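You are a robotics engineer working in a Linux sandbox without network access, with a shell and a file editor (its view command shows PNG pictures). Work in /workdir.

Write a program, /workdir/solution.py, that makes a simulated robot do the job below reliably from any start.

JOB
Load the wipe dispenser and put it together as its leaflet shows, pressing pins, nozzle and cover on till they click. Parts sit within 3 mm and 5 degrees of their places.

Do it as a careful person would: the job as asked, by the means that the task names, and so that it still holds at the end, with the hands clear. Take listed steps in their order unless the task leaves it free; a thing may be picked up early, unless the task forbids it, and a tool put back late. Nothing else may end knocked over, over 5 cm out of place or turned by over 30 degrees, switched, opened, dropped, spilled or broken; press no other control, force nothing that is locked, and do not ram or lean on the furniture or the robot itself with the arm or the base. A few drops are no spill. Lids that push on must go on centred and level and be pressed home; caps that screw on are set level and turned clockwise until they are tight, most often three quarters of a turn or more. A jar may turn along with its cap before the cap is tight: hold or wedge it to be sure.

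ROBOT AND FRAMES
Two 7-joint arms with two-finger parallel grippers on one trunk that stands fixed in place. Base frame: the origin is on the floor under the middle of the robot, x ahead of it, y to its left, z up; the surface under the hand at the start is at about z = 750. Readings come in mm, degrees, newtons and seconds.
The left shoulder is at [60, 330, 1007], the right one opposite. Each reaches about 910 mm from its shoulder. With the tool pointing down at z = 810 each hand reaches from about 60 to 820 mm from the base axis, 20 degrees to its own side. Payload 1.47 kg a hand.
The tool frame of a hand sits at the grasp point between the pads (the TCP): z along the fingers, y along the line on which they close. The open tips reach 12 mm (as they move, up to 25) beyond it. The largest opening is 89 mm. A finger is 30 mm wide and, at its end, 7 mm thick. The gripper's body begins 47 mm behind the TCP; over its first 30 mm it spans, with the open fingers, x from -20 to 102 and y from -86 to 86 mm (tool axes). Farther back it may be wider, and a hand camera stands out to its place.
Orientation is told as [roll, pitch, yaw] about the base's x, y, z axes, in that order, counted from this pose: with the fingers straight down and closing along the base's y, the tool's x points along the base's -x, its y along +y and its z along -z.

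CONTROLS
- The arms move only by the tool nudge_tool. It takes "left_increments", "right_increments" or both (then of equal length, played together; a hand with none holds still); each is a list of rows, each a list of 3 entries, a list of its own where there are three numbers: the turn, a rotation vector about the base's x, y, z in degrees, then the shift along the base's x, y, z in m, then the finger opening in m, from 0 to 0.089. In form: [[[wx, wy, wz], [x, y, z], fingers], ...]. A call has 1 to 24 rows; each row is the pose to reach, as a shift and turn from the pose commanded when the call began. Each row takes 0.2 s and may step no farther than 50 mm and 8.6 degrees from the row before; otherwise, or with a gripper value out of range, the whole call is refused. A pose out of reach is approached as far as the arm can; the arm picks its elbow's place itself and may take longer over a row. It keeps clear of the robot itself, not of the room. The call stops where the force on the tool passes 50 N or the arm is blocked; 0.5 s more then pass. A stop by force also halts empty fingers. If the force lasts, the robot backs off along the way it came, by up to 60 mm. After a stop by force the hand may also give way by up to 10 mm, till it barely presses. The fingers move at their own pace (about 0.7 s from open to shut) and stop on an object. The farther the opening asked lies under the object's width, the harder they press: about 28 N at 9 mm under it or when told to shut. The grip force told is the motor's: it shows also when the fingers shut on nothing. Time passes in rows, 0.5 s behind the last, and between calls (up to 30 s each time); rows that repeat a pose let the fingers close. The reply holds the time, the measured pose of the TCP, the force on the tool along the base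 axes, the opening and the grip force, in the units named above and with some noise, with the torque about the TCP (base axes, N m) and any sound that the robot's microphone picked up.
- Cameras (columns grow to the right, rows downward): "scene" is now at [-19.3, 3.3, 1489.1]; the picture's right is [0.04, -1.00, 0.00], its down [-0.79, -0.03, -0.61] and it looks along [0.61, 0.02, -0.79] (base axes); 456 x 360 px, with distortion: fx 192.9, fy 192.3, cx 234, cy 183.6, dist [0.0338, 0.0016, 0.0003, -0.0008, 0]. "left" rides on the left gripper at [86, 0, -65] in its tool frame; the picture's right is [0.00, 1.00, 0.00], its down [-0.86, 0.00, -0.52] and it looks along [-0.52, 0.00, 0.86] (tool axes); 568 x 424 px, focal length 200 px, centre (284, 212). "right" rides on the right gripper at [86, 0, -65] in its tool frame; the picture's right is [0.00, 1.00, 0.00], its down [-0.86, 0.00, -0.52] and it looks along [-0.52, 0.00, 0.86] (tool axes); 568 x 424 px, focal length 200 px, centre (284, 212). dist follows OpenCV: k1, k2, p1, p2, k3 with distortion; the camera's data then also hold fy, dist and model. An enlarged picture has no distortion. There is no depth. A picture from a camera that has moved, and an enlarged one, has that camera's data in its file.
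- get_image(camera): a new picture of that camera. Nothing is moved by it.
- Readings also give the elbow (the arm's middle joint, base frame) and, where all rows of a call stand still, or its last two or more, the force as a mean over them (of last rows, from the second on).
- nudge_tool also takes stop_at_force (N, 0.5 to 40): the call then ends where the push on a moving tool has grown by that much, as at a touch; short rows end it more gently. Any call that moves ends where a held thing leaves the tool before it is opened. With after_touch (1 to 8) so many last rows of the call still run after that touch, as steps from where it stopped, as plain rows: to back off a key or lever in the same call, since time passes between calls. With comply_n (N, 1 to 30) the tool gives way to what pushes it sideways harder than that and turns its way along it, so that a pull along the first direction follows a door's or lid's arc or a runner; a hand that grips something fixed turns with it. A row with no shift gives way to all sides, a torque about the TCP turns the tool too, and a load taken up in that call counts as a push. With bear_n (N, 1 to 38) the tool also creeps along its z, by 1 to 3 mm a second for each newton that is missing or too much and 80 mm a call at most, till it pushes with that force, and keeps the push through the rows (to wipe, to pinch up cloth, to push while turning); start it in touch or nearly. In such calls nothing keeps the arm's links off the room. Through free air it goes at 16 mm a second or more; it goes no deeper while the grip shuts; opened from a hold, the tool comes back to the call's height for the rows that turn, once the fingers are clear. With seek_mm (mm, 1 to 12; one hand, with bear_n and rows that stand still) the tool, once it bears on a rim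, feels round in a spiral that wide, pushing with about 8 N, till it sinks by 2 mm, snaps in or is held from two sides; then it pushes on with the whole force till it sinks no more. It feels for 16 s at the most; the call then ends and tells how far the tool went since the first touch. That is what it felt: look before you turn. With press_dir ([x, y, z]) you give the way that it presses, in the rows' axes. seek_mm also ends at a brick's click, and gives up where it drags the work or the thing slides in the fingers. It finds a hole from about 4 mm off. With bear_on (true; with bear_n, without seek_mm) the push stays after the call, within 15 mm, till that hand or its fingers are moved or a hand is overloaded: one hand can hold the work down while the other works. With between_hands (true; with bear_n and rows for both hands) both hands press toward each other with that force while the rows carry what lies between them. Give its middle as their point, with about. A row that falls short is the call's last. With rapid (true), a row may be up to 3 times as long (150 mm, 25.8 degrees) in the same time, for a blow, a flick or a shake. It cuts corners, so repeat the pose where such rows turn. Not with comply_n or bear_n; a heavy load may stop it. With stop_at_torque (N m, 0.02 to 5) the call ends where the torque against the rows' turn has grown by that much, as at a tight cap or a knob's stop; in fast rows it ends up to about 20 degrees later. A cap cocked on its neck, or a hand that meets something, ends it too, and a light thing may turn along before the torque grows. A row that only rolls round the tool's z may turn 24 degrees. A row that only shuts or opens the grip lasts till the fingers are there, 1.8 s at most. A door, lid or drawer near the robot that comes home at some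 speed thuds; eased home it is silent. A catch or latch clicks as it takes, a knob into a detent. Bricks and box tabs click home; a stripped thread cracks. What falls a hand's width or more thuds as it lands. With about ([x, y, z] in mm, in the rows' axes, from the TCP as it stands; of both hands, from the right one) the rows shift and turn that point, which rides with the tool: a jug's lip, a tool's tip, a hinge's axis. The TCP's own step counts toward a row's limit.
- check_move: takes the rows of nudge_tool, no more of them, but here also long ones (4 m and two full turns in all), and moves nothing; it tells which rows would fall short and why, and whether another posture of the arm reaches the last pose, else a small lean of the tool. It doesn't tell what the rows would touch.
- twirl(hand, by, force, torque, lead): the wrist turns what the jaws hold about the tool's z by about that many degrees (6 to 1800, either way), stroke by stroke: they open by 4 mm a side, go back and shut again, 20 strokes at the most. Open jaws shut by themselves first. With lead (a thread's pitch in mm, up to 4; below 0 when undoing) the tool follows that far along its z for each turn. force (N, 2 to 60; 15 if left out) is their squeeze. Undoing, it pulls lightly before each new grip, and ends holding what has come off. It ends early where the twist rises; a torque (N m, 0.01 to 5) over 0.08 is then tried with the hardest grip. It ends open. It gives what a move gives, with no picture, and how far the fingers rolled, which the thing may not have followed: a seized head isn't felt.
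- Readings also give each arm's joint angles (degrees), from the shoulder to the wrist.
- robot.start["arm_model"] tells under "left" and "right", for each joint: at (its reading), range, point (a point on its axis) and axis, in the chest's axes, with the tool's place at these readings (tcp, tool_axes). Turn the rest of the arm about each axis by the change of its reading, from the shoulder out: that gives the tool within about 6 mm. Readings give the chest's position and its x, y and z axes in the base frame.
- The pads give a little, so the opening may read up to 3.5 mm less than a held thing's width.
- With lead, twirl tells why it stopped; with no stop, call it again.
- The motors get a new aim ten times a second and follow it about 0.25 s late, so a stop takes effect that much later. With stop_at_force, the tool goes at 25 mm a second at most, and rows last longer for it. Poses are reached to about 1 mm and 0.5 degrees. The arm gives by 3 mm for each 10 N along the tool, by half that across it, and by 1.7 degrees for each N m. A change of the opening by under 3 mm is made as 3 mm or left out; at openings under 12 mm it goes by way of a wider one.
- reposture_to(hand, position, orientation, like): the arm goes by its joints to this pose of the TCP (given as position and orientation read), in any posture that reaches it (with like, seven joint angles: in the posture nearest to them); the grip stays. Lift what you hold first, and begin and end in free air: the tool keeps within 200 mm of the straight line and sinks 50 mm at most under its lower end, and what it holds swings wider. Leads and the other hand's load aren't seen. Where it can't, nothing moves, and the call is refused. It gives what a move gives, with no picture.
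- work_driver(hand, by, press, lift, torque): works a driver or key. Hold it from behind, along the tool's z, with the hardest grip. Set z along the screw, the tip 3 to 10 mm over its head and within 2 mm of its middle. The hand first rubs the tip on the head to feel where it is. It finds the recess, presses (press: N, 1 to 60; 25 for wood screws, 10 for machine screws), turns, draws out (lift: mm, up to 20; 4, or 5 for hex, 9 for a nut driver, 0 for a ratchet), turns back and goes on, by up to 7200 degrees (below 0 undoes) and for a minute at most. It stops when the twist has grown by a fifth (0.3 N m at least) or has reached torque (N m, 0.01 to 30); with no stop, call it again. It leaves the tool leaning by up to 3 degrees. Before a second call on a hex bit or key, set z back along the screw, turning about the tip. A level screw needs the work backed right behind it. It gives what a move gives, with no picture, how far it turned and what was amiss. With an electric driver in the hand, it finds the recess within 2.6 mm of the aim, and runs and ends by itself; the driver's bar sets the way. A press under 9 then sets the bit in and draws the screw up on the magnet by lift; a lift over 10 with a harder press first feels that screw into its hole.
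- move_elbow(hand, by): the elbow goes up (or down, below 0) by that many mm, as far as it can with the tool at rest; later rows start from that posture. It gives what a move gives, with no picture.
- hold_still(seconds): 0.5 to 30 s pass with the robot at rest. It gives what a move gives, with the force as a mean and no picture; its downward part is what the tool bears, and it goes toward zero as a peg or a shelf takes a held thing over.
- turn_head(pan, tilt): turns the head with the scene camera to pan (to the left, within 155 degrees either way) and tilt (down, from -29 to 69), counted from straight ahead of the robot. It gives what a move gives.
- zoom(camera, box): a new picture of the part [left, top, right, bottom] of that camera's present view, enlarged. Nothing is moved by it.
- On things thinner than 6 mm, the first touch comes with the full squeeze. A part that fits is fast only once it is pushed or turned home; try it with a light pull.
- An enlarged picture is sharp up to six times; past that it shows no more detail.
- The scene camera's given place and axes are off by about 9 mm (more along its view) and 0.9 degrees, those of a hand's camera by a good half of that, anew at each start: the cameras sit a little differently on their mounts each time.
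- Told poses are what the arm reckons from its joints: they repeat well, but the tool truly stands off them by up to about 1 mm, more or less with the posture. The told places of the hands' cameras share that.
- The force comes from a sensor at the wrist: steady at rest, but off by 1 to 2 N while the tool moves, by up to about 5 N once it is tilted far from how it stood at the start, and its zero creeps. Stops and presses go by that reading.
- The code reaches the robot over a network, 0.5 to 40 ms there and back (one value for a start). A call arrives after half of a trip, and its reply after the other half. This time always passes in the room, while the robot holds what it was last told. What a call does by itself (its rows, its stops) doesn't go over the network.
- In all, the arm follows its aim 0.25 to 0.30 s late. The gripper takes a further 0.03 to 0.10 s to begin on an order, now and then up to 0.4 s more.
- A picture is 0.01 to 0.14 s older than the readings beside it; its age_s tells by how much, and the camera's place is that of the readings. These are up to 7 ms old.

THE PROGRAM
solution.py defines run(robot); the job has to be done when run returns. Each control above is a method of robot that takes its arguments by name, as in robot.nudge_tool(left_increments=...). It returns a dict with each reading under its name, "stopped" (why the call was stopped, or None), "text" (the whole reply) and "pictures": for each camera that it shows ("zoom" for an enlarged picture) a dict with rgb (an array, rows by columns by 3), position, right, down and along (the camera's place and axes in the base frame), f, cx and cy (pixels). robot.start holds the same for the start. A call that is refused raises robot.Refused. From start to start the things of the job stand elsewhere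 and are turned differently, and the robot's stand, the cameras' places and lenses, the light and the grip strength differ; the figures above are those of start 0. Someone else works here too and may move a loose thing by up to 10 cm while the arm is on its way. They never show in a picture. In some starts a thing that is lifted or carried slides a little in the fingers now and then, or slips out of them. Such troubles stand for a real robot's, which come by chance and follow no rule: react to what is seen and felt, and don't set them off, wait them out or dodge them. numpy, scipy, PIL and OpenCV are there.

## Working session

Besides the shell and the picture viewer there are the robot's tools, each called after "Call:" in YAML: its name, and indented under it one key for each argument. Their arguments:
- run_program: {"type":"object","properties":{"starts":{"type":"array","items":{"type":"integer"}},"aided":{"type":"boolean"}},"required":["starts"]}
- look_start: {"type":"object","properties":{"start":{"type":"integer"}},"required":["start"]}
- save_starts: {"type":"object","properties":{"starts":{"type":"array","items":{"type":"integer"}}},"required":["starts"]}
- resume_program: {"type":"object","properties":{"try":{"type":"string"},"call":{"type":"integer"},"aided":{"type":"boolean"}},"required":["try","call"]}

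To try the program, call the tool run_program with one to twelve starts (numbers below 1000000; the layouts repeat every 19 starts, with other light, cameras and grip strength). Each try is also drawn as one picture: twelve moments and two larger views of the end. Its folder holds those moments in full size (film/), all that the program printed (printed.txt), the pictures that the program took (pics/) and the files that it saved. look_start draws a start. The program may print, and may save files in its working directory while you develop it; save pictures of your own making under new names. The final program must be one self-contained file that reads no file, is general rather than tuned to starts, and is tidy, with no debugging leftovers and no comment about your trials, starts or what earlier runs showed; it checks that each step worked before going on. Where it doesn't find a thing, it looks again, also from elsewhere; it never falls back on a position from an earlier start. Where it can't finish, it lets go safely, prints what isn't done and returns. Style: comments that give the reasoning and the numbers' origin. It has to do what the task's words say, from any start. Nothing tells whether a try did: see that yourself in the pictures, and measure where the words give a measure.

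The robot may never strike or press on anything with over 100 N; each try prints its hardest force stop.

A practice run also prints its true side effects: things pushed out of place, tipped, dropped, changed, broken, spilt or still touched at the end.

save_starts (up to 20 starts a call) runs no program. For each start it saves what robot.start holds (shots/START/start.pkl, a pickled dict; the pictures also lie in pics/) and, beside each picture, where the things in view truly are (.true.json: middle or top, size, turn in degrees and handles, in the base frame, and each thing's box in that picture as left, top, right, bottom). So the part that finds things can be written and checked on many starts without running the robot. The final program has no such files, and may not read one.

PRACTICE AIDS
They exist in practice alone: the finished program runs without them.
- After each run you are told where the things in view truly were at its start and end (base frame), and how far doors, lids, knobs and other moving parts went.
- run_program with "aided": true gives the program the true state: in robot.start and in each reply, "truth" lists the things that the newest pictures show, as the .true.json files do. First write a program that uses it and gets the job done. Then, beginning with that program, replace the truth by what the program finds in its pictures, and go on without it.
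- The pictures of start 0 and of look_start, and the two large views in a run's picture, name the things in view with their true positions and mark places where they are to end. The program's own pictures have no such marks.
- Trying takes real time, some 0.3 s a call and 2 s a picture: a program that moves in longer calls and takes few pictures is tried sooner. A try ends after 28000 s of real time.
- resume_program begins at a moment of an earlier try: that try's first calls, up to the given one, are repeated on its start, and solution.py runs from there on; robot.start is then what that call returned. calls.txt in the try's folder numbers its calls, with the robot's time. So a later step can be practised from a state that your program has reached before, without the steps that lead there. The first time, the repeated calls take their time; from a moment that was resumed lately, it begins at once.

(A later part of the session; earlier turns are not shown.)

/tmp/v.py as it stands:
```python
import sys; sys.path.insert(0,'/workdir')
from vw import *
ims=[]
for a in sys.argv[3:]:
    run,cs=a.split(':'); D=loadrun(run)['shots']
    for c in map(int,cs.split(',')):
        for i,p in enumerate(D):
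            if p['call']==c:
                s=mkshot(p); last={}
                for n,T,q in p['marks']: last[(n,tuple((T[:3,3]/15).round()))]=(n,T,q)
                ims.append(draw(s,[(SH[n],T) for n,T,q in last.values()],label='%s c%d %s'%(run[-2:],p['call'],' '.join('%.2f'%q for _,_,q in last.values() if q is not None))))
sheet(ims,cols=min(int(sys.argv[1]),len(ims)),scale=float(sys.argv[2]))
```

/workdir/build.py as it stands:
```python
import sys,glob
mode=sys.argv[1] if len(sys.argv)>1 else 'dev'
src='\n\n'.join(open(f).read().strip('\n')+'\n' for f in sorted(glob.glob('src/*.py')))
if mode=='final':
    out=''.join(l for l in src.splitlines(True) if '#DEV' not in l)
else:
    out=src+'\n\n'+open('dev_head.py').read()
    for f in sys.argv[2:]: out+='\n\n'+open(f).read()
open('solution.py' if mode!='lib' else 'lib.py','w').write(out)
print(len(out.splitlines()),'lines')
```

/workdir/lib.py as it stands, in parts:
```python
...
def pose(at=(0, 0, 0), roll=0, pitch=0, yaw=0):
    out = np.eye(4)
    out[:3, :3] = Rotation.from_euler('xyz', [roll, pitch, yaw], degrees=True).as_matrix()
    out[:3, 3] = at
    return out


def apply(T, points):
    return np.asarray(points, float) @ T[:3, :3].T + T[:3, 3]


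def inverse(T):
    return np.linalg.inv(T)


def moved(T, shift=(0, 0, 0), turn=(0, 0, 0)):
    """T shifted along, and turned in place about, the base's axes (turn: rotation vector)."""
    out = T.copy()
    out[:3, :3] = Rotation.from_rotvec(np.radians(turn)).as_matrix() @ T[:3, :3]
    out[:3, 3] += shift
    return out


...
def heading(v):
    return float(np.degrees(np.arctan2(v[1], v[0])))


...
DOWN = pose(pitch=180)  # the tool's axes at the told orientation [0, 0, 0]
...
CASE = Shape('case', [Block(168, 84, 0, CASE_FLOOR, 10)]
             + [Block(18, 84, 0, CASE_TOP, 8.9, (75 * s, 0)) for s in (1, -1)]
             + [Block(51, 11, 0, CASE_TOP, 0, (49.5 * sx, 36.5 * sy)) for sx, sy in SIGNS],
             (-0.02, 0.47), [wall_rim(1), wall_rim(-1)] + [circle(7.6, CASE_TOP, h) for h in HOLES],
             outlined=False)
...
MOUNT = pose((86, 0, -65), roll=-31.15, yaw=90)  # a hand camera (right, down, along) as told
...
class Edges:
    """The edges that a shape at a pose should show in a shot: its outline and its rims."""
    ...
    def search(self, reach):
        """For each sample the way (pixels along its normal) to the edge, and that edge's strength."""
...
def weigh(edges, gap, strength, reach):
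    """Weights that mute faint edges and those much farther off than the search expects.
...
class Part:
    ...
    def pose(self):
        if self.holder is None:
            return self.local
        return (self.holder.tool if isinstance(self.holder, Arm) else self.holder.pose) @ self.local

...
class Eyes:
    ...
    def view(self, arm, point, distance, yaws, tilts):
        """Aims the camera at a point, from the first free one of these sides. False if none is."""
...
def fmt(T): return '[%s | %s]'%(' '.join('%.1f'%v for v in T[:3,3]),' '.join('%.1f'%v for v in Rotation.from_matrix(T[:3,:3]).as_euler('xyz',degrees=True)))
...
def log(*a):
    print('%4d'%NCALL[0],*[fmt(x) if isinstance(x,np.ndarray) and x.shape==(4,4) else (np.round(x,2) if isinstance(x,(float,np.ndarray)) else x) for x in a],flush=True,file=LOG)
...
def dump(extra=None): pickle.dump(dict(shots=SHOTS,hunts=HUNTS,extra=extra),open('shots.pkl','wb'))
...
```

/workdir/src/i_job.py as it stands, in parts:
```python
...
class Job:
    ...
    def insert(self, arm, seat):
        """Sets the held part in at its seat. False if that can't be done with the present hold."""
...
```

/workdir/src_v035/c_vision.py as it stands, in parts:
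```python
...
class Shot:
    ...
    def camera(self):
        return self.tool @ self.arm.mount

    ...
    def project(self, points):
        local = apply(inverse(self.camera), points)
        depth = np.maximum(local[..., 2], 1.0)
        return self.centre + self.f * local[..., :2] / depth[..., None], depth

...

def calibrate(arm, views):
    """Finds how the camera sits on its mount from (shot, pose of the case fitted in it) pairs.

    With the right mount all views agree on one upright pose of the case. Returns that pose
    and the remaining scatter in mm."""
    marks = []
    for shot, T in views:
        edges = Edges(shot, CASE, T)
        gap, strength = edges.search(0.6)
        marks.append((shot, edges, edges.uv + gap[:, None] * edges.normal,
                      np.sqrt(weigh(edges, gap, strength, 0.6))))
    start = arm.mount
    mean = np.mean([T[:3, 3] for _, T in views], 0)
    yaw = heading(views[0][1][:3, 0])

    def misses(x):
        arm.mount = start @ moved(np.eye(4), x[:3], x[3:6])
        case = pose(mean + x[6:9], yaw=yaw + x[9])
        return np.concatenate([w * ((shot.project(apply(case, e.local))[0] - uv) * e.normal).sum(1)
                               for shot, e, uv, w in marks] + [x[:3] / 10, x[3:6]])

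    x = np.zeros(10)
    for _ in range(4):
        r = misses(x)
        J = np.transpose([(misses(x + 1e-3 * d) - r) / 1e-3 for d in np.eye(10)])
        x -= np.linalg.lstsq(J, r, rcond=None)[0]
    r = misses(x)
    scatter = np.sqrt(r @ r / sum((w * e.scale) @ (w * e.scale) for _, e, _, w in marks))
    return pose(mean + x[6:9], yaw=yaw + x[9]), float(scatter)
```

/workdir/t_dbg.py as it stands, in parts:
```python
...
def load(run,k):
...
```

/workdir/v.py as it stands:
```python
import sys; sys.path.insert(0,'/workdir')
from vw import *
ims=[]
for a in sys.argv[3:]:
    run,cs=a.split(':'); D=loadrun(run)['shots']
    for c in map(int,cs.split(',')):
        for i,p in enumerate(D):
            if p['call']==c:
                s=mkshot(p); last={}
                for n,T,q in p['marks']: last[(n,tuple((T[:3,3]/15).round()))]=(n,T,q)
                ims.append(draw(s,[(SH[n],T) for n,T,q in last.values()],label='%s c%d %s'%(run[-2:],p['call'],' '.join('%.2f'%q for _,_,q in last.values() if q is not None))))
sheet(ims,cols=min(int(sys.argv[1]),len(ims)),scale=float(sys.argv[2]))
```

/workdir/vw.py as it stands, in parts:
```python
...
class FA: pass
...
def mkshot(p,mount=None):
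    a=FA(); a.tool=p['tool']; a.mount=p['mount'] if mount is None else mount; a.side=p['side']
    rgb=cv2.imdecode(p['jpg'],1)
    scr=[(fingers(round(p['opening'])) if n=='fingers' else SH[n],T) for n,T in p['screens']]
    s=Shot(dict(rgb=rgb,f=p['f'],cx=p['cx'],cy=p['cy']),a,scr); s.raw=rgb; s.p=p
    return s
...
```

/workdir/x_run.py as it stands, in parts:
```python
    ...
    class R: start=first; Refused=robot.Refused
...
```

```bash
cd /workdir && for d in runs/02[4-9]_* runs/03[0-6]_* runs/042_*; do if grep -q calibrated $d/log.txt 2>/dev/null; then echo "$(basename $d) $(grep calibrated $d/log.txt | sed -E 's/ *[0-9]+ calibrated //; s/\| -?0.0 -?0.0//' | tr '\n' ' ') W$(grep -c 'lowered side window' $d/log.txt)"; fi; done; python3 build.py lib; python3 v.py 3 0.75 042_start141:166,167,178,179,476,477
```

```text
024_start38 left 6 [599.9 10.0 762.0  -89.8] 0.14 [-1.8 2.3 8.3 | -0.0 0.1 -0.0] right 6 [599.8 10.0 762.0  -89.9] 0.16 [0.6 -3.2 1.6 | -0.3 -0.2 -0.7]  W2
024_start39 left 6 [599.9 -41.4 761.6  -89.7] 0.22 [2.3 -0.7 -0.9 | -0.1 -0.0 -0.7] right 6 [600.3 -41.3 762.7  -90.0] 0.21 [0.4 -5.1 9.8 | -0.4 0.3 0.2]  W2
024_start40 left 6 [500.0 10.0 762.0  -90.3] 0.16 [-3.4 -3.0 -6.4 | -0.3 0.4 0.0] right 6 [500.2 9.9 761.7  -90.0] 0.19 [-0.2 -10.0 -5.2 | -0.0 0.5 -0.2]  W0
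024_start41 left 6 [500.0 -39.8 762.7  -88.6] 0.36 [-2.6 -6.2 -0.1 | 0.0 0.7 -1.3] right 6 [499.5 -39.9 761.4  -89.9] 0.18 [-7.7 -0.6 1.4 | -0.1 0.4 -0.2]  W0
024_start42 left 6 [500.1 -39.8 761.6  -90.1] 0.19 [0.2 -0.7 -4.9 | -0.1 -0.2 0.1] right 6 [500.8 -40.2 761.4  -89.8] 0.21 [-2.3 -1.4 -11.8 | 0.0 0.2 -0.2]  W2
024_start43 left 6 [650.1 110.3 762.2  -90.1] 0.14 [-0.7 -2.2 -4.4 | 0.0 0.3 -0.0] right 4 [650.4 110.0 762.1  -89.7] 0.17 [-0.5 1.2 1.0 | 0.0 0.0 -0.1]  W2
024_start44 left 6 [600.0 -40.5 761.9  -90.3] 0.2 [-0.7 3.3 16.5 | -0.0 -0.2 0.8] right 6 [599.3 -40.8 761.6  -90.3] 0.18 [-0.1 3.5 -0.6 | 0.7 0.5 0.4]  W3
024_start45 left 6 [499.9 9.7 762.0  -90.1] 0.17 [-1.2 -0.4 0.4 | 0.2 -0.4 -0.1] right 6 [499.7 10.3 761.4  -90.2] 0.18 [-0.7 -5.1 4.2 | -0.4 -0.5 0.3]  W2
024_start46 left 6 [499.5 -40.3 761.9  -90.2] 0.15 [3.7 -3.7 -2.8 | -0.2 0.3 0.3] right 6 [500.1 -40.8 762.4  -90.1] 0.14 [-5.1 3.6 2.4 | -0.3 -0.4 -0.1]  W1
024_start47 left 6 [449.9 9.9 762.1  -90.1] 0.18 [0.3 3.3 -6.0 | -0.2 0.1 -0.4] right 6 [449.6 9.3 761.4  -90.1] 0.14 [0.7 2.3 -6.5 | 0.4 -0.3 0.3]  W23
024_start48 left 6 [499.9 9.7 762.0  -90.0] 0.16 [-0.7 -3.8 5.3 | 0.3 0.4 -0.1] right 6 [500.3 9.6 763.0  -90.9] 0.3 [-2.8 -2.2 12.7 | 0.0 -0.1 0.6]  W0
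024_start49 left 6 [600.8 60.3 762.2  -90.1] 0.2 [2.9 -0.4 -6.4 | 0.2 0.2 -0.1] right 6 [600.1 59.6 761.9  -90.0] 0.2 [0.7 -1.7 1.3 | 0.8 0.2 0.5]  W0
025_start38 left 6 [599.8 9.8 762.1  -90.2] 0.13 [-1.8 2.0 7.9 | -0.1 -0.0 0.3] right 6 [599.8 10.0 762.1  -90.0] 0.16 [0.8 -3.1 1.5 | -0.3 -0.2 -0.6]  W0
026_start40 left 6 [499.9 9.8 762.2  -90.2] 0.13 [-3.2 -3.3 -6.6 | -0.4 0.4 -0.1] right 6 [500.2 10.1 761.9  -89.9] 0.18 [-0.5 -10.3 -5.5 | -0.1 0.6 -0.2]  W10
026_start41 left 6 [499.9 -39.8 762.8  -88.5] 0.36 [-2.2 -5.7 -0.1 | 0.1 0.6 -1.4] right 6 [499.5 -39.9 761.5  -89.8] 0.18 [-7.7 -0.8 1.4 | -0.2 0.5 -0.4]  W0
026_start43 left 6 [650.0 110.4 762.3  -90.0] 0.16 [-1.0 -1.9 -4.4 | 0.1 0.4 -0.1] right 4 [650.6 110.0 761.6  -89.9] 0.17 [-0.3 1.2 1.4 | 0.0 0.0 0.1]  W2
026_start45 left 6 [499.8 9.7 761.8  -90.2] 0.17 [-0.9 -0.5 0.6 | 0.2 -0.5 -0.0] right 6 [499.8 10.3 761.3  -90.1] 0.17 [-0.8 -5.3 4.3 | -0.4 -0.5 0.2]  W3
026_start48 left 6 [499.9 9.7 762.0  -90.2] 0.16 [-0.6 -3.9 5.1 | 0.3 0.4 0.1] right 6 [500.4 9.5 763.0  -91.2] 0.33 [-2.6 -2.0 12.8 | 0.1 -0.2 0.7]  W23
026_start50 left 6 [600.8 11.1 762.3  -89.5] 0.2 [-2.0 -1.0 -1.8 | -0.2 0.4 0.1] right 6 [600.2 9.8 762.2  -89.9] 0.18 [-4.7 -0.0 -12.2 | -0.0 0.0 -0.1]  W0
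026_start51 left 6 [650.0 9.4 762.2  -89.9] 0.19 [-3.6 0.7 3.7 | -0.1 -0.5 -0.1] right 6 [648.9 10.9 762.7  -89.4] 0.23 [-1.3 -1.5 -2.1 | 0.1 0.2 -0.5]  W21
026_start52 left 6 [500.1 -40.2 762.1  -90.0] 0.2 [2.9 -1.7 -6.7 | -0.2 -0.3 -0.1] right 6 [499.3 -40.2 762.5  -89.3] 0.31 [-2.1 -0.6 -7.6 | -0.2 0.2 -0.1]  W71
026_start53 left 5 [549.7 -40.9 762.1  -90.3] 0.16 [-3.2 -5.6 -12.2 | 0.3 -0.3 0.7] right 6 [550.3 -39.6 761.8  -89.6] 0.16 [1.9 -4.6 -2.4 | -0.3 0.7 -0.3]  W94
026_start54 left 6 [450.2 59.6 762.2  -90.4] 0.26 [-0.5 1.7 -0.8 | 0.4 -0.4 0.6] right 6 [450.0 59.6 762.4  -90.1] 0.15 [-0.7 5.0 6.3 | 0.3 -0.2 -0.6]  W1
026_start55 left 6 [550.0 10.2 761.8  -90.5] 0.22 [-0.8 -5.2 -7.8 | 0.0 -0.7 0.1] right 6 [550.4 8.6 761.7  -91.2] 0.29 [3.9 -1.2 -1.2 | -0.0 -0.4 1.4]  W2
026_start56 left 6 [600.0 -39.7 761.1  -90.0] 0.18 [-0.2 5.8 10.2 | -0.1 -0.0 0.3] right 6 [600.1 -40.7 761.7  -90.2] 0.15 [-4.5 -2.0 1.3 | -0.1 -0.3 -0.1]  W3
027_start57 left 6 [599.9 10.1 761.5  -89.9] 0.15 [2.0 -1.1 0.0 | -0.4 -0.1 -0.1] right 6 [599.7 9.8 762.1  -90.3] 0.22 [-1.4 -1.6 -12.5 | 0.3 -0.7 0.5]  W1
027_start58 left 6 [599.8 -39.9 762.4  -90.3] 0.2 [-3.9 -1.3 1.4 | 0.2 -0.1 0.1] right 6 [600.0 -40.2 762.1  -90.2] 0.17 [-2.2 -6.7 4.0 | -0.0 0.1 -0.1]  W3
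027_start60 left 6 [499.6 -40.0 762.5  -90.1] 0.15 [1.1 1.9 3.3 | 0.0 -0.2 0.4] right 6 [499.2 -39.9 761.9  -90.1] 0.17 [-1.8 1.1 -2.2 | 0.1 -0.4 -0.1]  W1
027_start63 left 6 [600.1 -40.2 762.1  -90.1] 0.14 [6.0 0.9 -3.5 | 0.6 -0.3 0.1] right 6 [600.5 -41.1 761.3  -90.7] 0.21 [-2.7 1.1 8.8 | -0.0 -0.1 1.1]  W1
027_start69 left 6 [599.6 10.0 761.4  -89.8] 0.14 [-0.5 -5.3 0.6 | 0.4 0.6 0.1] right 6 [600.0 10.2 762.5  -89.8] 0.18 [2.9 3.7 -6.6 | -0.1 0.5 0.0]  W4
027_start73 left 6 [450.0 59.7 762.0  -90.4] 0.15 [4.8 2.4 -12.3 | -0.1 0.1 -0.2] right 6 [450.6 60.0 763.1  -90.0] 0.19 [-6.1 -0.0 -2.9 | -0.0 -0.2 -0.8]  W2
028_start59 left 6 [499.6 9.5 761.5  -90.5] 0.23 [-2.0 -4.5 -1.1 | 0.5 -0.4 0.9] right 6 [499.7 9.4 761.8  -89.7] 0.19 [1.1 -5.2 5.8 | -0.0 0.2 -0.0]  W0
028_start61 left 6 [499.7 -40.5 761.8  -90.0] 0.16 [4.8 -0.6 -1.3 | -0.1 0.1 -0.8] right 6 [500.3 -40.1 762.8  -90.0] 0.17 [-1.3 -1.6 -0.9 | -0.5 -0.2 -0.1]  W0
028_start62 left 6 [649.7 109.8 763.4  -90.8] 0.28 [1.0 0.7 0.1 | 0.1 0.2 0.4] right 5 [649.6 109.8 761.7  -90.0] 0.19 [-4.2 0.7 10.3 | -0.1 0.1 0.2]  W0
028_start65 left 6 [500.3 -40.2 762.3  -90.3] 0.12 [0.0 -1.0 -1.4 | -0.2 -0.0 0.5] right 6 [499.9 -40.5 761.7  -90.2] 0.2 [3.2 0.9 -2.2 | -0.0 -0.2 -0.7]  W0
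028_start66 left 6 [450.0 9.8 762.2  -90.2] 0.16 [-1.6 -0.7 -1.5 | -0.4 0.1 -0.4] right 6 [449.7 10.0 762.2  -89.7] 0.15 [-1.1 -1.8 3.6 | -0.0 -0.1 0.3]  W0
028_start70 left 6 [650.7 10.6 762.3  -89.7] 0.2 [-5.0 5.2 -1.3 | 0.1 -0.0 -0.4] right 6 [649.7 11.3 762.0  -89.7] 0.21 [-0.4 -3.0 4.4 | 0.0 0.3 -0.3]  W0
028_start71 left 6 [500.2 -40.4 762.0  -90.0] 0.2 [5.6 -0.4 1.3 | 0.4 0.4 0.0] right 6 [500.3 -40.3 762.1  -90.2] 0.18 [-2.3 0.2 -2.2 | 0.4 -0.2 -0.1]  W0
028_start75 left 6 [599.8 -40.3 762.0  -90.1] 0.17 [-1.3 -1.4 -1.3 | 0.1 0.3 -0.1] right 6 [599.8 -40.1 762.8  -90.0] 0.13 [0.5 2.7 18.8 | 0.3 0.5 -0.1]  W0
029_start59 left 6 [499.4 9.5 761.7  -90.3] 0.22 [-2.1 -4.2 -1.3 | 0.4 -0.3 0.6] right 6 [499.6 9.5 762.1  -89.8] 0.24 [1.1 -5.1 5.5 | -0.1 0.2 -0.0]  W2
029_start62 left 6 [649.6 109.7 763.3  -90.6] 0.28 [1.0 0.7 0.3 | 0.1 0.3 0.3] right 5 [649.8 109.7 761.2  -90.1] 0.15 [-4.0 0.7 10.8 | -0.1 0.0 0.2]  W0
030_start88 left 6 [600.0 10.2 762.2  -90.0] 0.19 [3.2 -0.9 -3.3 | 0.2 -0.2 0.3] right 6 [599.6 9.5 762.0  -90.3] 0.2 [-2.1 3.9 2.4 | -0.5 -0.4 -0.4]  W6
030_start94 left 6 [600.5 -40.2 762.1  -89.9] 0.21 [0.6 -2.1 9.6 | -0.4 -0.1 -0.0] right 6 [600.2 -39.8 762.4  -90.0] 0.23 [-3.0 -3.9 6.0 | -0.0 -0.6 -0.2]  W2
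031_start76 left 6 [599.6 9.7 762.1  -90.1] 0.16 [-1.6 -2.1 -0.4 | -0.5 -0.2 -0.2] right 6 [599.7 10.9 761.6  -89.4] 0.14 [-5.0 1.3 4.4 | 0.4 0.3 -0.8]  W3
031_start77 left 6 [599.5 -39.3 761.3  -90.0] 0.18 [-0.1 -4.2 5.0 | -0.3 -0.1 0.5] right 6 [599.7 -39.8 761.8  -90.1] 0.2 [1.3 -0.1 -8.1 | -0.0 0.1 0.3]  W4
031_start79 left 6 [500.0 -40.1 762.2  -89.8] 0.2 [-0.2 -2.5 8.6 | -0.9 -0.6 0.2] right 6 [500.0 -40.8 761.9  -90.3] 0.18 [8.2 6.0 2.3 | -0.4 -0.2 0.3]  W2
031_start80 left 6 [499.9 -40.5 762.8  -90.2] 0.14 [4.1 2.2 6.7 | -0.3 0.0 0.1] right 6 [499.7 -40.3 761.8  -90.2] 0.16 [0.4 1.7 -5.9 | 0.3 0.2 0.2]  W6
031_start82 left 6 [600.0 -40.0 762.4  -89.9] 0.18 [-2.1 -2.2 5.9 | 0.4 0.3 -0.2] right 6 [600.6 -38.4 761.1  -90.4] 0.39 [-3.2 -4.2 -11.0 | -0.3 0.1 0.6]  W3
031_start84 left 6 [499.7 -40.5 762.7  -89.9] 0.16 [2.4 -5.7 -6.6 | -0.4 -0.2 -0.2] right 6 [500.3 -41.3 761.4  -91.5] 0.42 [-7.3 1.2 -7.0 | 0.6 -0.9 1.0]  W6
031_start85 left 6 [450.1 9.8 761.8  -89.9] 0.13 [-1.6 1.4 0.7 | 0.2 0.3 0.2] right 6 [450.6 9.4 763.1  -90.4] 0.2 [-2.1 0.3 9.0 | 0.8 -0.3 0.2]  W2
031_start87 left 6 [599.8 60.3 762.0  -89.5] 0.2 [-3.5 2.4 -12.5 | -0.3 -0.1 -0.0] right 6 [600.0 60.2 761.9  -89.7] 0.21 [-0.2 -0.9 -2.2 | -0.1 0.0 -0.5]  W4
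031_start89 left 6 [650.3 10.2 762.1  -90.0] 0.18 [-2.8 -4.6 -0.4 | 0.1 -0.3 0.2] right 6 [649.5 10.3 761.6  -89.9] 0.2 [3.4 -2.0 -5.3 | -0.4 0.7 -0.3]  W2
031_start90 left 6 [500.3 -40.1 762.0  -90.1] 0.2 [-0.5 -11.6 -9.6 | -0.4 0.2 0.4] right 6 [500.3 -40.1 762.0  -90.0] 0.15 [-4.2 -6.1 9.2 | -0.3 -0.3 0.1]  W10
031_start91 left 6 [550.1 -39.8 761.2  -89.7] 0.2 [3.6 -3.0 0.4 | -0.5 0.2 -0.3] right 6 [549.2 -40.2 762.2  -90.3] 0.19 [5.3 4.4 -3.2 | -0.2 -0.4 -0.4]  W3
031_start92 left 6 [449.9 59.9 761.7  -90.0] 0.16 [-4.7 -1.8 -12.2 | 0.1 0.3 0.3] right 6 [450.5 59.9 761.1  -89.9] 0.12 [-2.6 -1.7 -3.9 | -0.7 -0.0 -0.1]  W4
034_start45 left 6 [499.9 9.7 761.9  -90.5] 0.18 [-0.9 -0.6 0.5 | 0.2 -0.6 0.1] right 6 [499.7 10.3 761.5  -90.3] 0.18 [-0.3 -4.9 4.2 | -0.4 -0.6 0.4]  W0
034_start82 left 6 [600.0 -40.0 762.4  -89.8] 0.19 [-2.1 -2.1 5.9 | 0.4 0.3 -0.3] right 6 [600.5 -38.5 761.1  -90.3] 0.29 [-2.9 -3.9 -11.1 | -0.2 0.0 0.5]  W0
036_start114 left 6 [599.9 9.4 762.5  -90.1] 0.18 [2.7 2.5 1.3 | -0.2 -0.6 0.0] right 6 [600.0 10.0 761.8  -90.0] 0.16 [4.8 -0.7 9.4 | -0.6 0.5 0.2]  W3
036_start115 left 6 [598.6 -39.6 762.6  -89.9] 0.18 [-7.7 -2.0 -3.1 | -0.6 0.4 -0.1] right 6 [600.1 -39.9 761.7  -89.5] 0.22 [-5.2 -1.1 -11.9 | -0.1 -0.1 -0.2]  W1
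036_start116 left 6 [500.2 10.0 761.9  -90.1] 0.14 [2.6 1.3 2.8 | 0.1 0.3 0.3] right 6 [500.3 10.9 760.6  -89.9] 0.25 [6.0 2.7 0.4 | 0.4 -0.1 0.4]  W4
036_start117 left 6 [500.2 -39.9 761.9  -90.0] 0.18 [-3.2 4.8 12.6 | -0.2 -0.4 0.0] right 6 [500.1 -39.1 762.8  -89.9] 0.2 [-3.3 2.6 -1.9 | -0.6 -0.2 0.1]  W4
036_start118 left 6 [500.2 -40.0 762.1  -90.0] 0.17 [-2.3 1.4 3.9 | -0.1 0.5 0.3] right 6 [500.5 -40.3 761.9  -90.5] 0.29 [-0.2 2.0 3.1 | -0.6 0.2 0.5]  W4
036_start119 left 6 [650.0 109.8 762.4  -89.7] 0.2 [2.1 -1.2 1.9 | -0.3 -0.1 -0.4] right 5 [649.7 109.5 762.0  -90.1] 0.16 [-0.9 -1.1 -0.9 | 0.4 0.1 0.0]  W2
036_start121 left 6 [500.4 9.6 761.7  -90.4] 0.21 [-1.5 0.7 -1.2 | 0.4 -0.3 0.3] right 6 [500.0 9.9 762.0  -89.9] 0.14 [2.1 -2.9 9.7 | 0.2 0.1 -0.1]  W3
036_start122 left 6 [500.8 -40.0 762.7  -89.2] 0.29 [3.5 3.2 -0.6 | -0.3 0.4 -1.1] right 6 [499.8 -40.0 762.2  -89.5] 0.22 [3.7 -2.2 -6.8 | -0.3 -0.4 -0.3]  W35
036_start124 left 6 [499.9 10.0 762.1  -89.8] 0.19 [-0.0 -0.2 2.7 | 0.2 0.2 0.4] right 6 [499.7 10.3 762.1  -89.9] 0.19 [-0.5 -0.4 0.1 | -0.1 -0.5 -0.2]  W2
036_start128 left 6 [500.1 -39.9 761.9  -90.1] 0.18 [-2.4 -0.7 -12.2 | 0.6 0.3 -0.0] right 6 [499.9 -40.4 762.2  -89.9] 0.18 [-1.2 -2.9 7.8 | -0.4 0.4 0.1]  W3
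036_start129 left 6 [550.0 -40.0 762.0  -90.3] 0.15 [2.8 -2.0 -5.4 | 0.1 -0.1 -0.4] right 6 [550.0 -39.1 763.1  -89.3] 0.26 [-2.3 -3.7 -3.7 | 0.4 0.5 -0.9]  W4
036_start131 left 6 [549.8 9.6 762.4  -90.3] 0.19 [3.1 0.9 -3.8 | -0.4 -0.3 0.2] right 6 [549.4 10.3 762.2  -89.7] 0.19 [4.6 1.5 4.0 | 0.1 0.0 -0.0]  W2
042_start135 left 6 [500.0 9.8 762.1  -90.1] 0.16 [4.1 -1.0 -6.5 | 0.2 0.8 -0.1] right 6 [499.7 10.3 762.3  -89.8] 0.11 [-0.3 -0.9 -0.2 | 0.0 0.4 0.0]  W2
042_start141 left 6 [499.1 -40.9 763.1  -91.2] 0.34 [4.9 -0.7 -2.1 | 0.3 -1.0 1.0] right 6 [500.0 -40.6 762.0  -89.7] 0.21 [1.3 0.2 -0.3 | 0.3 -0.1 0.4]  W103
2206 lines
```

View /workdir/pics/m1.png

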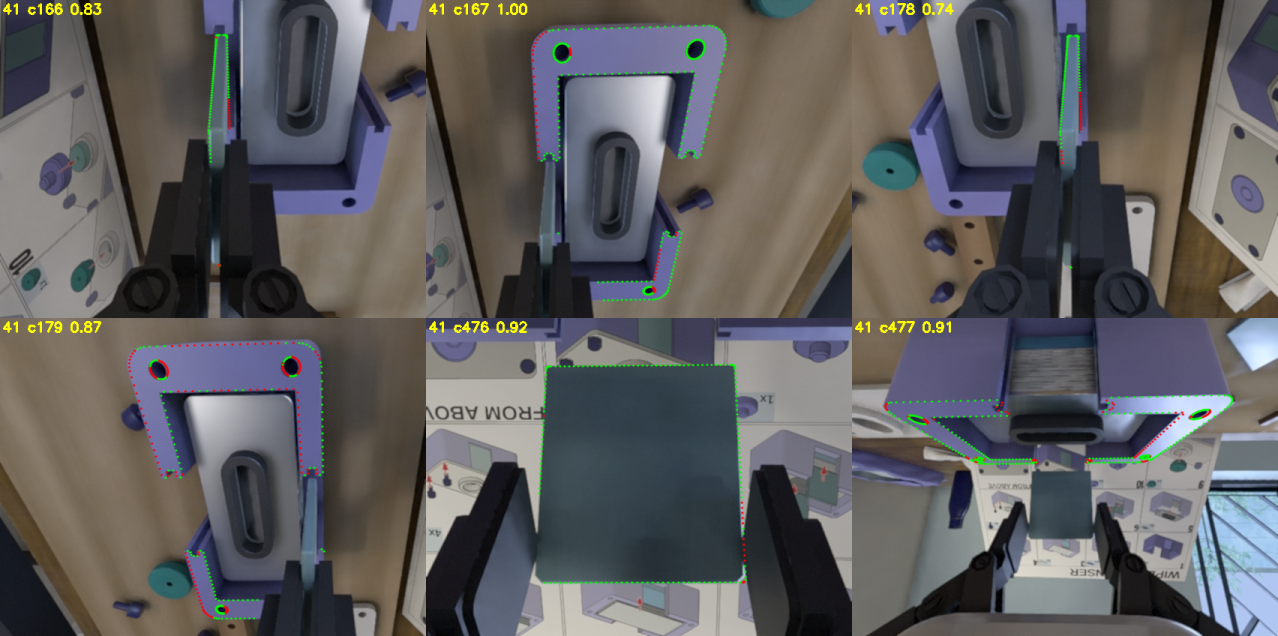

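```bash
cd /workdir && cat vw.py | head -40; cat > t_cal0.py <<'EOF'
import sys,glob,os,re,pickle; sys.path.insert(0,'/workdir')
from vw import *
out={}
for d in sorted(glob.glob('runs/0[2-4]*')):
    if not (os.path.exists(d+'/shots.pkl') and os.path.exists(d+'/log.txt')): continue
    L=[l for l in open(d+'/log.txt') if ' calibrated ' in l]
    if len(L)!=2 or int(d[5:8])<24: continue
    D=pickle.load(open(d+'/shots.pkl','rb'))['shots']
    for l in L:
        c,_,side,n=l.split()[:4]; c=int(c); n=int(n)
        v=[p for p in D if p['side']==side and p['call']<=c and p['marks'] and p['marks'][-1][0]=='case' and p['marks'][-1][2]>0.7][-n:]
        out[os.path.basename(d),side]=v
pickle.dump(out,open('/tmp/cal.pkl','wb')); print(len(out))
EOF
OMP_NUM_THREADS=1 python3 t_cal0.py
```

```text
import sys,pickle,glob,importlib
from lib import *
import lib
from pk import sheet
SH={v.name:v for v in vars(lib).values() if isinstance(v,Shape)}
class FA: pass
def loadrun(run):
    d=sorted(glob.glob(f'/workdir/runs/{run}*/shots.pkl'))[-1]
    return pickle.load(open(d,'rb'))
def mkshot(p,mount=None):
    a=FA(); a.tool=p['tool']; a.mount=p['mount'] if mount is None else mount; a.side=p['side']
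    rgb=cv2.imdecode(p['jpg'],1)
    scr=[(fingers(round(p['opening'])) if n=='fingers' else SH[n],T) for n,T in p['screens']]
    s=Shot(dict(rgb=rgb,f=p['f'],cx=p['cx'],cy=p['cy']),a,scr); s.raw=rgb; s.p=p
    return s
def draw(shot,items,others=(),label=''):
    im=(255*(shot.raw/255)**0.75).astype(np.uint8).copy()
    for sh,T in items:
        e=Edges(shot,sh,T,others)
        if len(e.uv)==0: continue
        g,st=e.search(0.9); good=(np.abs(g)<np.maximum(0.5*e.scale,1))&(st>EDGE_MIN)
        for (u,v),g in zip(e.uv,good): cv2.circle(im,(int(u*16-8),int(v*16-8)),14,(0,255,0) if g else (255,0,0),-1,cv2.LINE_AA,4)
    cv2.putText(im,label,(3,18),0,0.6,(255,255,0),2)
    return im
if __name__=='__main__':
    D=loadrun(sys.argv[1])['shots']; sel=sys.argv[2]
    if sel.startswith('c'):
        a,b=map(int,sel[1:].split(':')); idx=[i for i,p in enumerate(D) if a<=p['call']<=b]
    else: idx=eval(f'list(range(len(D)))[{sel}]') if ':' in sel else eval(f'[{sel}]')
    ims=[]
    for i in idx:
        p=D[i]; s=mkshot(p); last={}
        for n,T,q in p['marks']: last[(n,tuple((T[:3,3]/15).round()))]=(n,T,q)
        ims.append(draw(s,[(SH[n],T) for n,T,q in last.values()],label='%d c%d %s %s'%(i,p['call'],p['side'][0],' '.join('%.2f'%q for _,_,q in last.values() if q is not None))))
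    cols=int(sys.argv[3]) if len(sys.argv)>3 else 4
    sheet(ims,cols=min(cols,len(ims)),scale=float(sys.argv[4]) if len(sys.argv)>4 else 0.7)
140
```

```bash
cd /workdir && cat > t_cal1.py <<'EOF'
import sys,pickle; sys.path.insert(0,'/workdir')
from vw import *
C=pickle.load(open('/tmp/cal.pkl','rb')); M={}
for k,v in C.items():
    m=[]
    for p in v:
        s=mkshot(p,MOUNT); T=p['marks'][-1][1]
        e=Edges(s,CASE,T); g,st=e.search(0.6)
        m.append(dict(tool=p['tool'],f=p['f'],c=np.array([p['cx'],p['cy']]),local=e.local,normal=e.normal,scale=e.scale,uv=e.uv+g[:,None]*e.normal,w=np.sqrt(weigh(e,g,st,0.6)),T=T,q=p['marks'][-1][2],g=g))
    M[k]=m
pickle.dump(M,open('/tmp/cal1.pkl','wb'))
for k in [('042_start141','left'),('042_start141','right'),('026_start41','left'),('031_start84','right'),('026_start55','right'),('042_start135','left')]:
    print(k)
    for m in M[k]: print('  ',fmt(m['tool']@DOWN),fmt(m['T']),'%.2f'%m['q'],len(m['uv']),'%.1f'%m['scale'].mean())
EOF
OMP_NUM_THREADS=1 python3 t_cal1.py
```

```text
('042_start141', 'left')
   [465.9 -55.7 967.1 | 0.0 -24.9 25.0] [502.8 -40.8 763.1 | 0.0 0.3 -89.5] 0.95 422 1.8
   [490.9 -68.3 968.5 | 0.0 -22.0 70.0] [501.7 -38.8 763.1 | -0.2 0.1 -89.7] 0.94 422 1.8
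   [466.2 59.0 936.8 | -0.0 25.0 109.8] [500.8 -37.8 761.5 | -0.2 -0.1 -90.0] 0.97 422 1.7
   [405.1 15.9 931.1 | 0.3 27.9 150.0] [498.9 -38.1 760.6 | -0.2 -0.4 -89.9] 0.98 422 1.8
   [369.3 -75.0 905.1 | -0.4 40.0 -165.4] [497.4 -39.2 759.7 | 0.1 -0.5 -90.0] 0.99 422 2.1
   [518.8 -15.2 969.3 | -0.1 -21.8 -125.0] [496.1 -43.2 763.6 | 0.1 -0.5 -89.5] 0.98 422 1.8
('042_start141', 'right')
   [466.2 -23.3 967.5 | 0.0 -25.1 -25.1] [500.3 -42.9 762.6 | -0.0 -0.5 -89.4] 0.95 422 1.8
   [490.8 -11.7 969.4 | -0.0 -21.8 -69.8] [498.4 -42.0 762.9 | -0.2 -0.1 -89.4] 0.87 422 1.8
   [466.2 -137.7 936.9 | 0.2 25.1 -110.0] [498.1 -41.5 761.3 | 0.0 -0.3 -89.3] 0.99 422 1.7
   [527.9 -24.7 969.6 | -0.1 -22.0 -149.9] [497.9 -39.7 762.9 | -0.6 0.3 -89.5] 0.99 422 1.8
   [369.8 -3.8 904.8 | 0.3 39.8 165.2] [499.3 -38.8 760.9 | -0.4 -0.1 -89.3] 0.99 422 2.1
   [519.1 -63.6 969.0 | -0.1 -22.0 124.9] [500.7 -38.5 762.3 | 0.1 0.3 -89.5] 0.92 422 1.8
('026_start41', 'left')
   [470.3 -50.2 966.8 | 0.2 -25.1 25.0] [502.8 -36.9 768.0 | 0.1 0.4 -90.0] 0.99 422 1.9
   [495.4 -61.8 969.0 | 0.2 -22.1 69.9] [500.2 -35.5 768.0 | -0.0 0.3 -90.0] 1.00 422 1.9
   [469.6 64.7 936.7 | -0.0 25.0 109.8] [495.5 -34.1 762.7 | -0.2 0.4 -90.3] 1.00 422 1.7
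   [408.6 21.8 930.7 | -0.3 28.1 149.6] [493.2 -37.8 762.2 | -0.2 0.2 -90.3] 0.89 422 1.8
   [373.0 -68.8 904.5 | 0.2 40.0 -165.1] [494.4 -43.1 761.8 | -0.0 0.0 -90.2] 1.00 422 2.1
   [522.9 -9.3 969.0 | 0.0 -22.1 -125.0] [497.7 -43.3 767.2 | -0.2 -0.1 -90.1] 0.97 422 1.8
('031_start84', 'right')
   [469.1 -22.5 966.9 | -0.2 -25.1 -25.0] [510.9 -35.6 757.9 | 0.6 -0.1 -89.9] 0.98 422 1.8
   [493.7 -10.7 969.5 | 0.2 -21.9 -69.9] [512.1 -44.3 758.3 | 0.3 -0.4 -90.0] 0.91 422 1.8
   [468.0 -137.1 936.6 | 0.2 24.9 -109.9] [508.2 -46.4 753.4 | 0.0 -0.6 -90.2] 0.97 422 1.6
   [529.9 -24.3 968.9 | -0.1 -22.1 -150.2] [499.5 -53.8 757.8 | -0.3 -0.5 -90.2] 0.99 422 1.7
   [371.7 -3.2 904.6 | 0.3 40.0 165.4] [498.1 -49.7 754.4 | -0.4 -0.0 -90.1] 0.99 422 2.0
   [520.9 -64.0 969.3 | 0.0 -21.8 125.1] [488.0 -42.1 757.4 | -0.5 -0.1 -90.0] 0.99 422 1.7
('026_start55', 'right')
   [518.5 34.7 967.1 | -0.0 -24.9 -25.1] [550.2 4.0 762.2 | -0.1 -0.4 -89.9] 0.99 422 1.8
   [543.6 46.9 969.1 | 0.1 -22.0 -69.9] [547.7 5.5 762.5 | -0.2 -0.3 -89.9] 0.96 422 1.8
   [518.3 -79.8 936.4 | 0.2 25.2 -109.9] [545.9 8.7 760.5 | -0.1 -0.1 -89.6] 1.00 422 1.6
   [457.4 -37.4 931.2 | 0.0 27.9 -149.8] [547.0 11.7 760.4 | -0.0 -0.0 -89.6] 0.98 422 1.8
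   [422.2 54.0 904.9 | 0.2 40.1 165.1] [551.0 13.3 760.7 | 0.1 -0.0 -89.6] 1.00 422 2.1
   [571.8 -6.4 968.7 | 0.1 -22.1 124.9] [552.7 12.0 761.4 | 0.3 0.1 -89.8] 0.99 422 1.8
('042_start135', 'left')
   [472.9 -13.9 967.2 | -0.1 -25.0 25.1] [509.5 6.0 759.8 | 0.3 -0.2 -90.9] 1.00 422 1.8
   [498.3 -26.0 969.2 | 0.1 -22.0 69.8] [509.6 13.2 759.6 | 0.4 -0.1 -90.9] 0.98 422 1.7
   [472.4 100.4 936.5 | 0.2 25.0 110.1] [506.3 15.0 755.6 | 0.4 0.4 -90.4] 1.00 422 1.6
   [533.9 -12.7 968.9 | 0.0 -21.9 149.9] [498.1 20.0 759.8 | -0.0 0.5 -90.8] 0.99 422 1.7
   [376.3 -33.4 904.9 | -0.1 39.9 -165.1] [497.1 17.1 755.2 | -0.4 0.8 -90.1] 1.00 422 2.0
   [525.5 26.8 969.0 | -0.2 -21.8 -124.8] [490.2 9.1 759.6 | -0.4 0.1 -90.9] 0.98 422 1.8
```

```bash
cd /workdir && cat > t_cal2.py <<'EOF'
import sys,pickle; sys.path.insert(0,'/workdir')
from lib import *
M=pickle.load(open('/tmp/cal1.pkl','rb'))
def est(ms,st,sr,sp=10,rob=0):
    mean=np.mean([m['T'][:3,3] for m in ms],0); yaw=heading(ms[0]['T'][:3,0]); n=len(ms)
    def one(m,x,d):
        mount=MOUNT@moved(np.eye(4),x[:3],x[3:6]); case=pose(mean+x[6:9]+d,yaw=yaw+x[9])
        l=apply(inverse(m['tool']@mount)@case,m['local'])
        return m['w']*((m['c']+m['f']*l[:,:2]/l[:,2:]-m['uv'])*m['normal']).sum(1)
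    def misses(x):
        return np.concatenate([one(m,x,x[10+3*i:13+3*i]) for i,m in enumerate(ms)]+[x[:3]/sp,x[3:6]/sr,x[10:]/st])
    x=np.zeros(10+3*n)
    for _ in range(3):
        r=misses(x); J=np.transpose([(misses(x+1e-3*d)-r)/1e-3 for d in np.eye(len(x))]); x-=np.linalg.lstsq(J,r,rcond=None)[0]
    return x,mean+x[6:9],yaw+x[9]
if __name__=='__main__':
  for st,sr in ((0.001,1),(0.001,0.3),(0.3,0.3),(0.5,0.3),(0.5,1),(1,0.3),(1,1),(0.5,0.2)):
    E=[];R=[];P=[];S=[]
    for k,ms in M.items():
        x,p,y=est(ms,st,sr); E.append(y+90); R.append(x[3:6]); P.append([(p[0]+25)%50-25,(p[1]-10+25)%50-25,p[2]-762]); S.append(np.sqrt((x[10:]**2).mean()))
    E=np.array(E); print(st,sr,'yaw mean %.2f rms %.2f max %.2f n>0.5: %d'%(E.mean(),E.std(),np.abs(E).max(),(np.abs(E)>0.5).sum()),'rot sd',np.std(R,0).round(2),'pos sd',np.std(P,0).round(2),np.abs(P).max(0).round(1),'shift %.2f max %.2f'%(np.mean(S),np.max(S)),flush=True)
EOF
time OMP_NUM_THREADS=1 python3 t_cal2.py
```

```text
0.001 1 yaw mean -0.04 rms 0.39 max 1.52 n>0.5: 18 rot sd [0.32 0.36 0.43] pos sd [0.37 0.49 0.49] [1.4 1.6 1.4] shift 0.00 max 0.00
0.001 0.3 yaw mean -0.04 rms 0.32 max 1.16 n>0.5: 14 rot sd [0.3  0.29 0.34] pos sd [0.37 0.5  0.49] [1.4 1.6 1.4] shift 0.00 max 0.00
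0.3 0.3 yaw mean 0.00 rms 0.15 max 0.36 n>0.5: 0 rot sd [0.28 0.25 0.22] pos sd [0.35 0.49 0.49] [1.4 1.7 1.4] shift 0.11 max 0.33
0.5 0.3 yaw mean 0.00 rms 0.15 max 0.37 n>0.5: 0 rot sd [0.28 0.25 0.22] pos sd [0.34 0.48 0.49] [1.4 1.7 1.4] shift 0.13 max 0.40
0.5 1 yaw mean 0.02 rms 0.11 max 0.39 n>0.5: 0 rot sd [0.3  0.31 0.29] pos sd [0.34 0.48 0.49] [1.4 1.7 1.4] shift 0.13 max 0.40
1 0.3 yaw mean 0.01 rms 0.16 max 0.38 n>0.5: 0 rot sd [0.27 0.25 0.22] pos sd [0.34 0.48 0.49] [1.4 1.7 1.4] shift 0.15 max 0.45
1 1 yaw mean 0.02 rms 0.11 max 0.37 n>0.5: 0 rot sd [0.3  0.31 0.29] pos sd [0.34 0.48 0.49] [1.4 1.7 1.4] shift 0.15 max 0.45
0.5 0.2 yaw mean -0.00 rms 0.20 max 0.47 n>0.5: 0 rot sd [0.24 0.21 0.17] pos sd [0.34 0.48 0.49] [1.4 1.7 1.5] shift 0.14 max 0.40
real	0m31.837s
user	0m31.786s
sys	0m0.036s
```

```bash
cd /workdir && cat ed.py && python3 - <<'EOF'
p='src/c_vision.py'; s=open(p).read()
a=s.index('def calibrate(arm, views):')
s=s[:a]+'''def calibrate(arm, views):
    """Finds how the camera sits on its mount from (shot, pose of the case fitted in it) pairs.

    With the right mount all views agree on one upright pose of the case, but for the half
    millimetre by which each posture puts the tool off. Unless that is allowed for, it is
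    taken for a roll of the camera. Returns the pose and the remaining scatter in mm."""
    marks = []
    for shot, T in views:
        edges = Edges(shot, CASE, T)
        gap, strength = edges.search(0.6)
        marks.append((shot, edges, edges.uv + gap[:, None] * edges.normal,
                      np.sqrt(weigh(edges, gap, strength, 0.6))))
    start = arm.mount
    mean = np.mean([T[:3, 3] for _, T in views], 0)
    yaw = heading(views[0][1][:3, 0])

    def misses(x):
        """x: the mount's shift and turn, the case's shift and yaw, and a shift for each view."""
        arm.mount = start @ moved(np.eye(4), x[:3], x[3:6])
        case, out = pose(mean + x[6:9], yaw=yaw + x[9]), [x[:3] / 10, x[3:6], x[10:] / 0.5]
        for (shot, edges, uv, w), own in zip(marks, x[10:].reshape(-1, 3)):
            out.append(w * ((shot.project(apply(case, edges.local) + own)[0] - uv) * edges.normal).sum(1))
        return np.concatenate(out)

    x = np.zeros(10 + 3 * len(views))
    for _ in range(3):
        r = misses(x)
        J = np.transpose([(misses(x + 1e-3 * d) - r) / 1e-3 for d in np.eye(len(x))])
        x -= np.linalg.lstsq(J, r, rcond=None)[0]
    r = misses(x)
    scatter = np.sqrt(r @ r / sum((w * e.scale) @ (w * e.scale) for _, e, _, w in marks))
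    return pose(mean + x[6:9], yaw=yaw + x[9]), float(scatter)
'''
open(p,'w').write(s)
EOF
python3 build.py lib; cat > t_cal3.py <<'EOF'
import sys,pickle; sys.path.insert(0,'/workdir')
from vw import *
C=pickle.load(open('/tmp/cal.pkl','rb')); S=[];Y=[];Mv=[]
for i,(k,v) in enumerate(C.items()):
    for mv in (0,3,8) if i%10==0 else (0,):
        a=FA(); a.mount=MOUNT; views=[]
        for j,p in enumerate(v):
            s=mkshot(p,MOUNT); s.arm=a; T=p['marks'][-1][1]
            if j>=3: s.tool=moved(s.tool,(mv,0,0)); T=moved(T,(mv,0,0))
            views.append((s,T))
        T,sc=calibrate(a,views)
        if mv: Mv.append((mv,round(sc,2),round(heading(T[:3,0])+90,1)))
        else: S.append(sc); Y.append(heading(T[:3,0])+90)
print(np.percentile(S,[0,50,90,99,100]).round(2),np.std(Y),np.abs(Y).max()); print(Mv)
EOF
OMP_NUM_THREADS=1 python3 t_cal3.py
```

```text
def sub(f,a,b,n=1):
    f='/workdir/src/'+f if '/' not in f and f[1]=='_' and f[0] in 'abcdefghij' else f
    s=open(f).read(); assert s.count(a)>=1,(f,a[:80]); open(f,'w').write(s.replace(a,b) if n==0 else s.replace(a,b,n))
def between(f,a,b,new):
    f='/workdir/src/'+f
    s=open(f).read(); i=s.index(a); j=s.index(b,i) if b else len(s); open(f,'w').write(s[:i]+new+s[j:])
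2209 lines
[0.09 0.13 0.17 0.2  0.22] 0.10701995811654137 0.3932063184829815
[(3, 0.17, -0.0), (8, 0.37, -0.1), (3, 0.19, -0.1), (8, 0.4, -0.2), (3, 0.19, -0.1), (8, 0.38, -0.0), (3, 0.19, 0.0), (8, 0.39, 0.1), (3, 0.2, -0.0), (8, 0.42, 0.0), (3, 0.23, 0.1), (8, 0.45, 0.1), (3, 0.22, 0.2), (8, 0.42, 0.3), (3, 0.21, -0.0), (8, 0.42, -0.0), (3, 0.22, 0.0), (8, 0.43, -0.0), (3, 0.17, -0.3), (8, 0.36, -0.4), (3, 0.2, 0.2), (8, 0.4, 0.4), (3, 0.21, -0.0), (8, 0.41, -0.0), (3, 0.17, -0.1), (8, 0.38, -0.1), (3, 0.22, -0.1), (8, 0.44, -0.1)]
```

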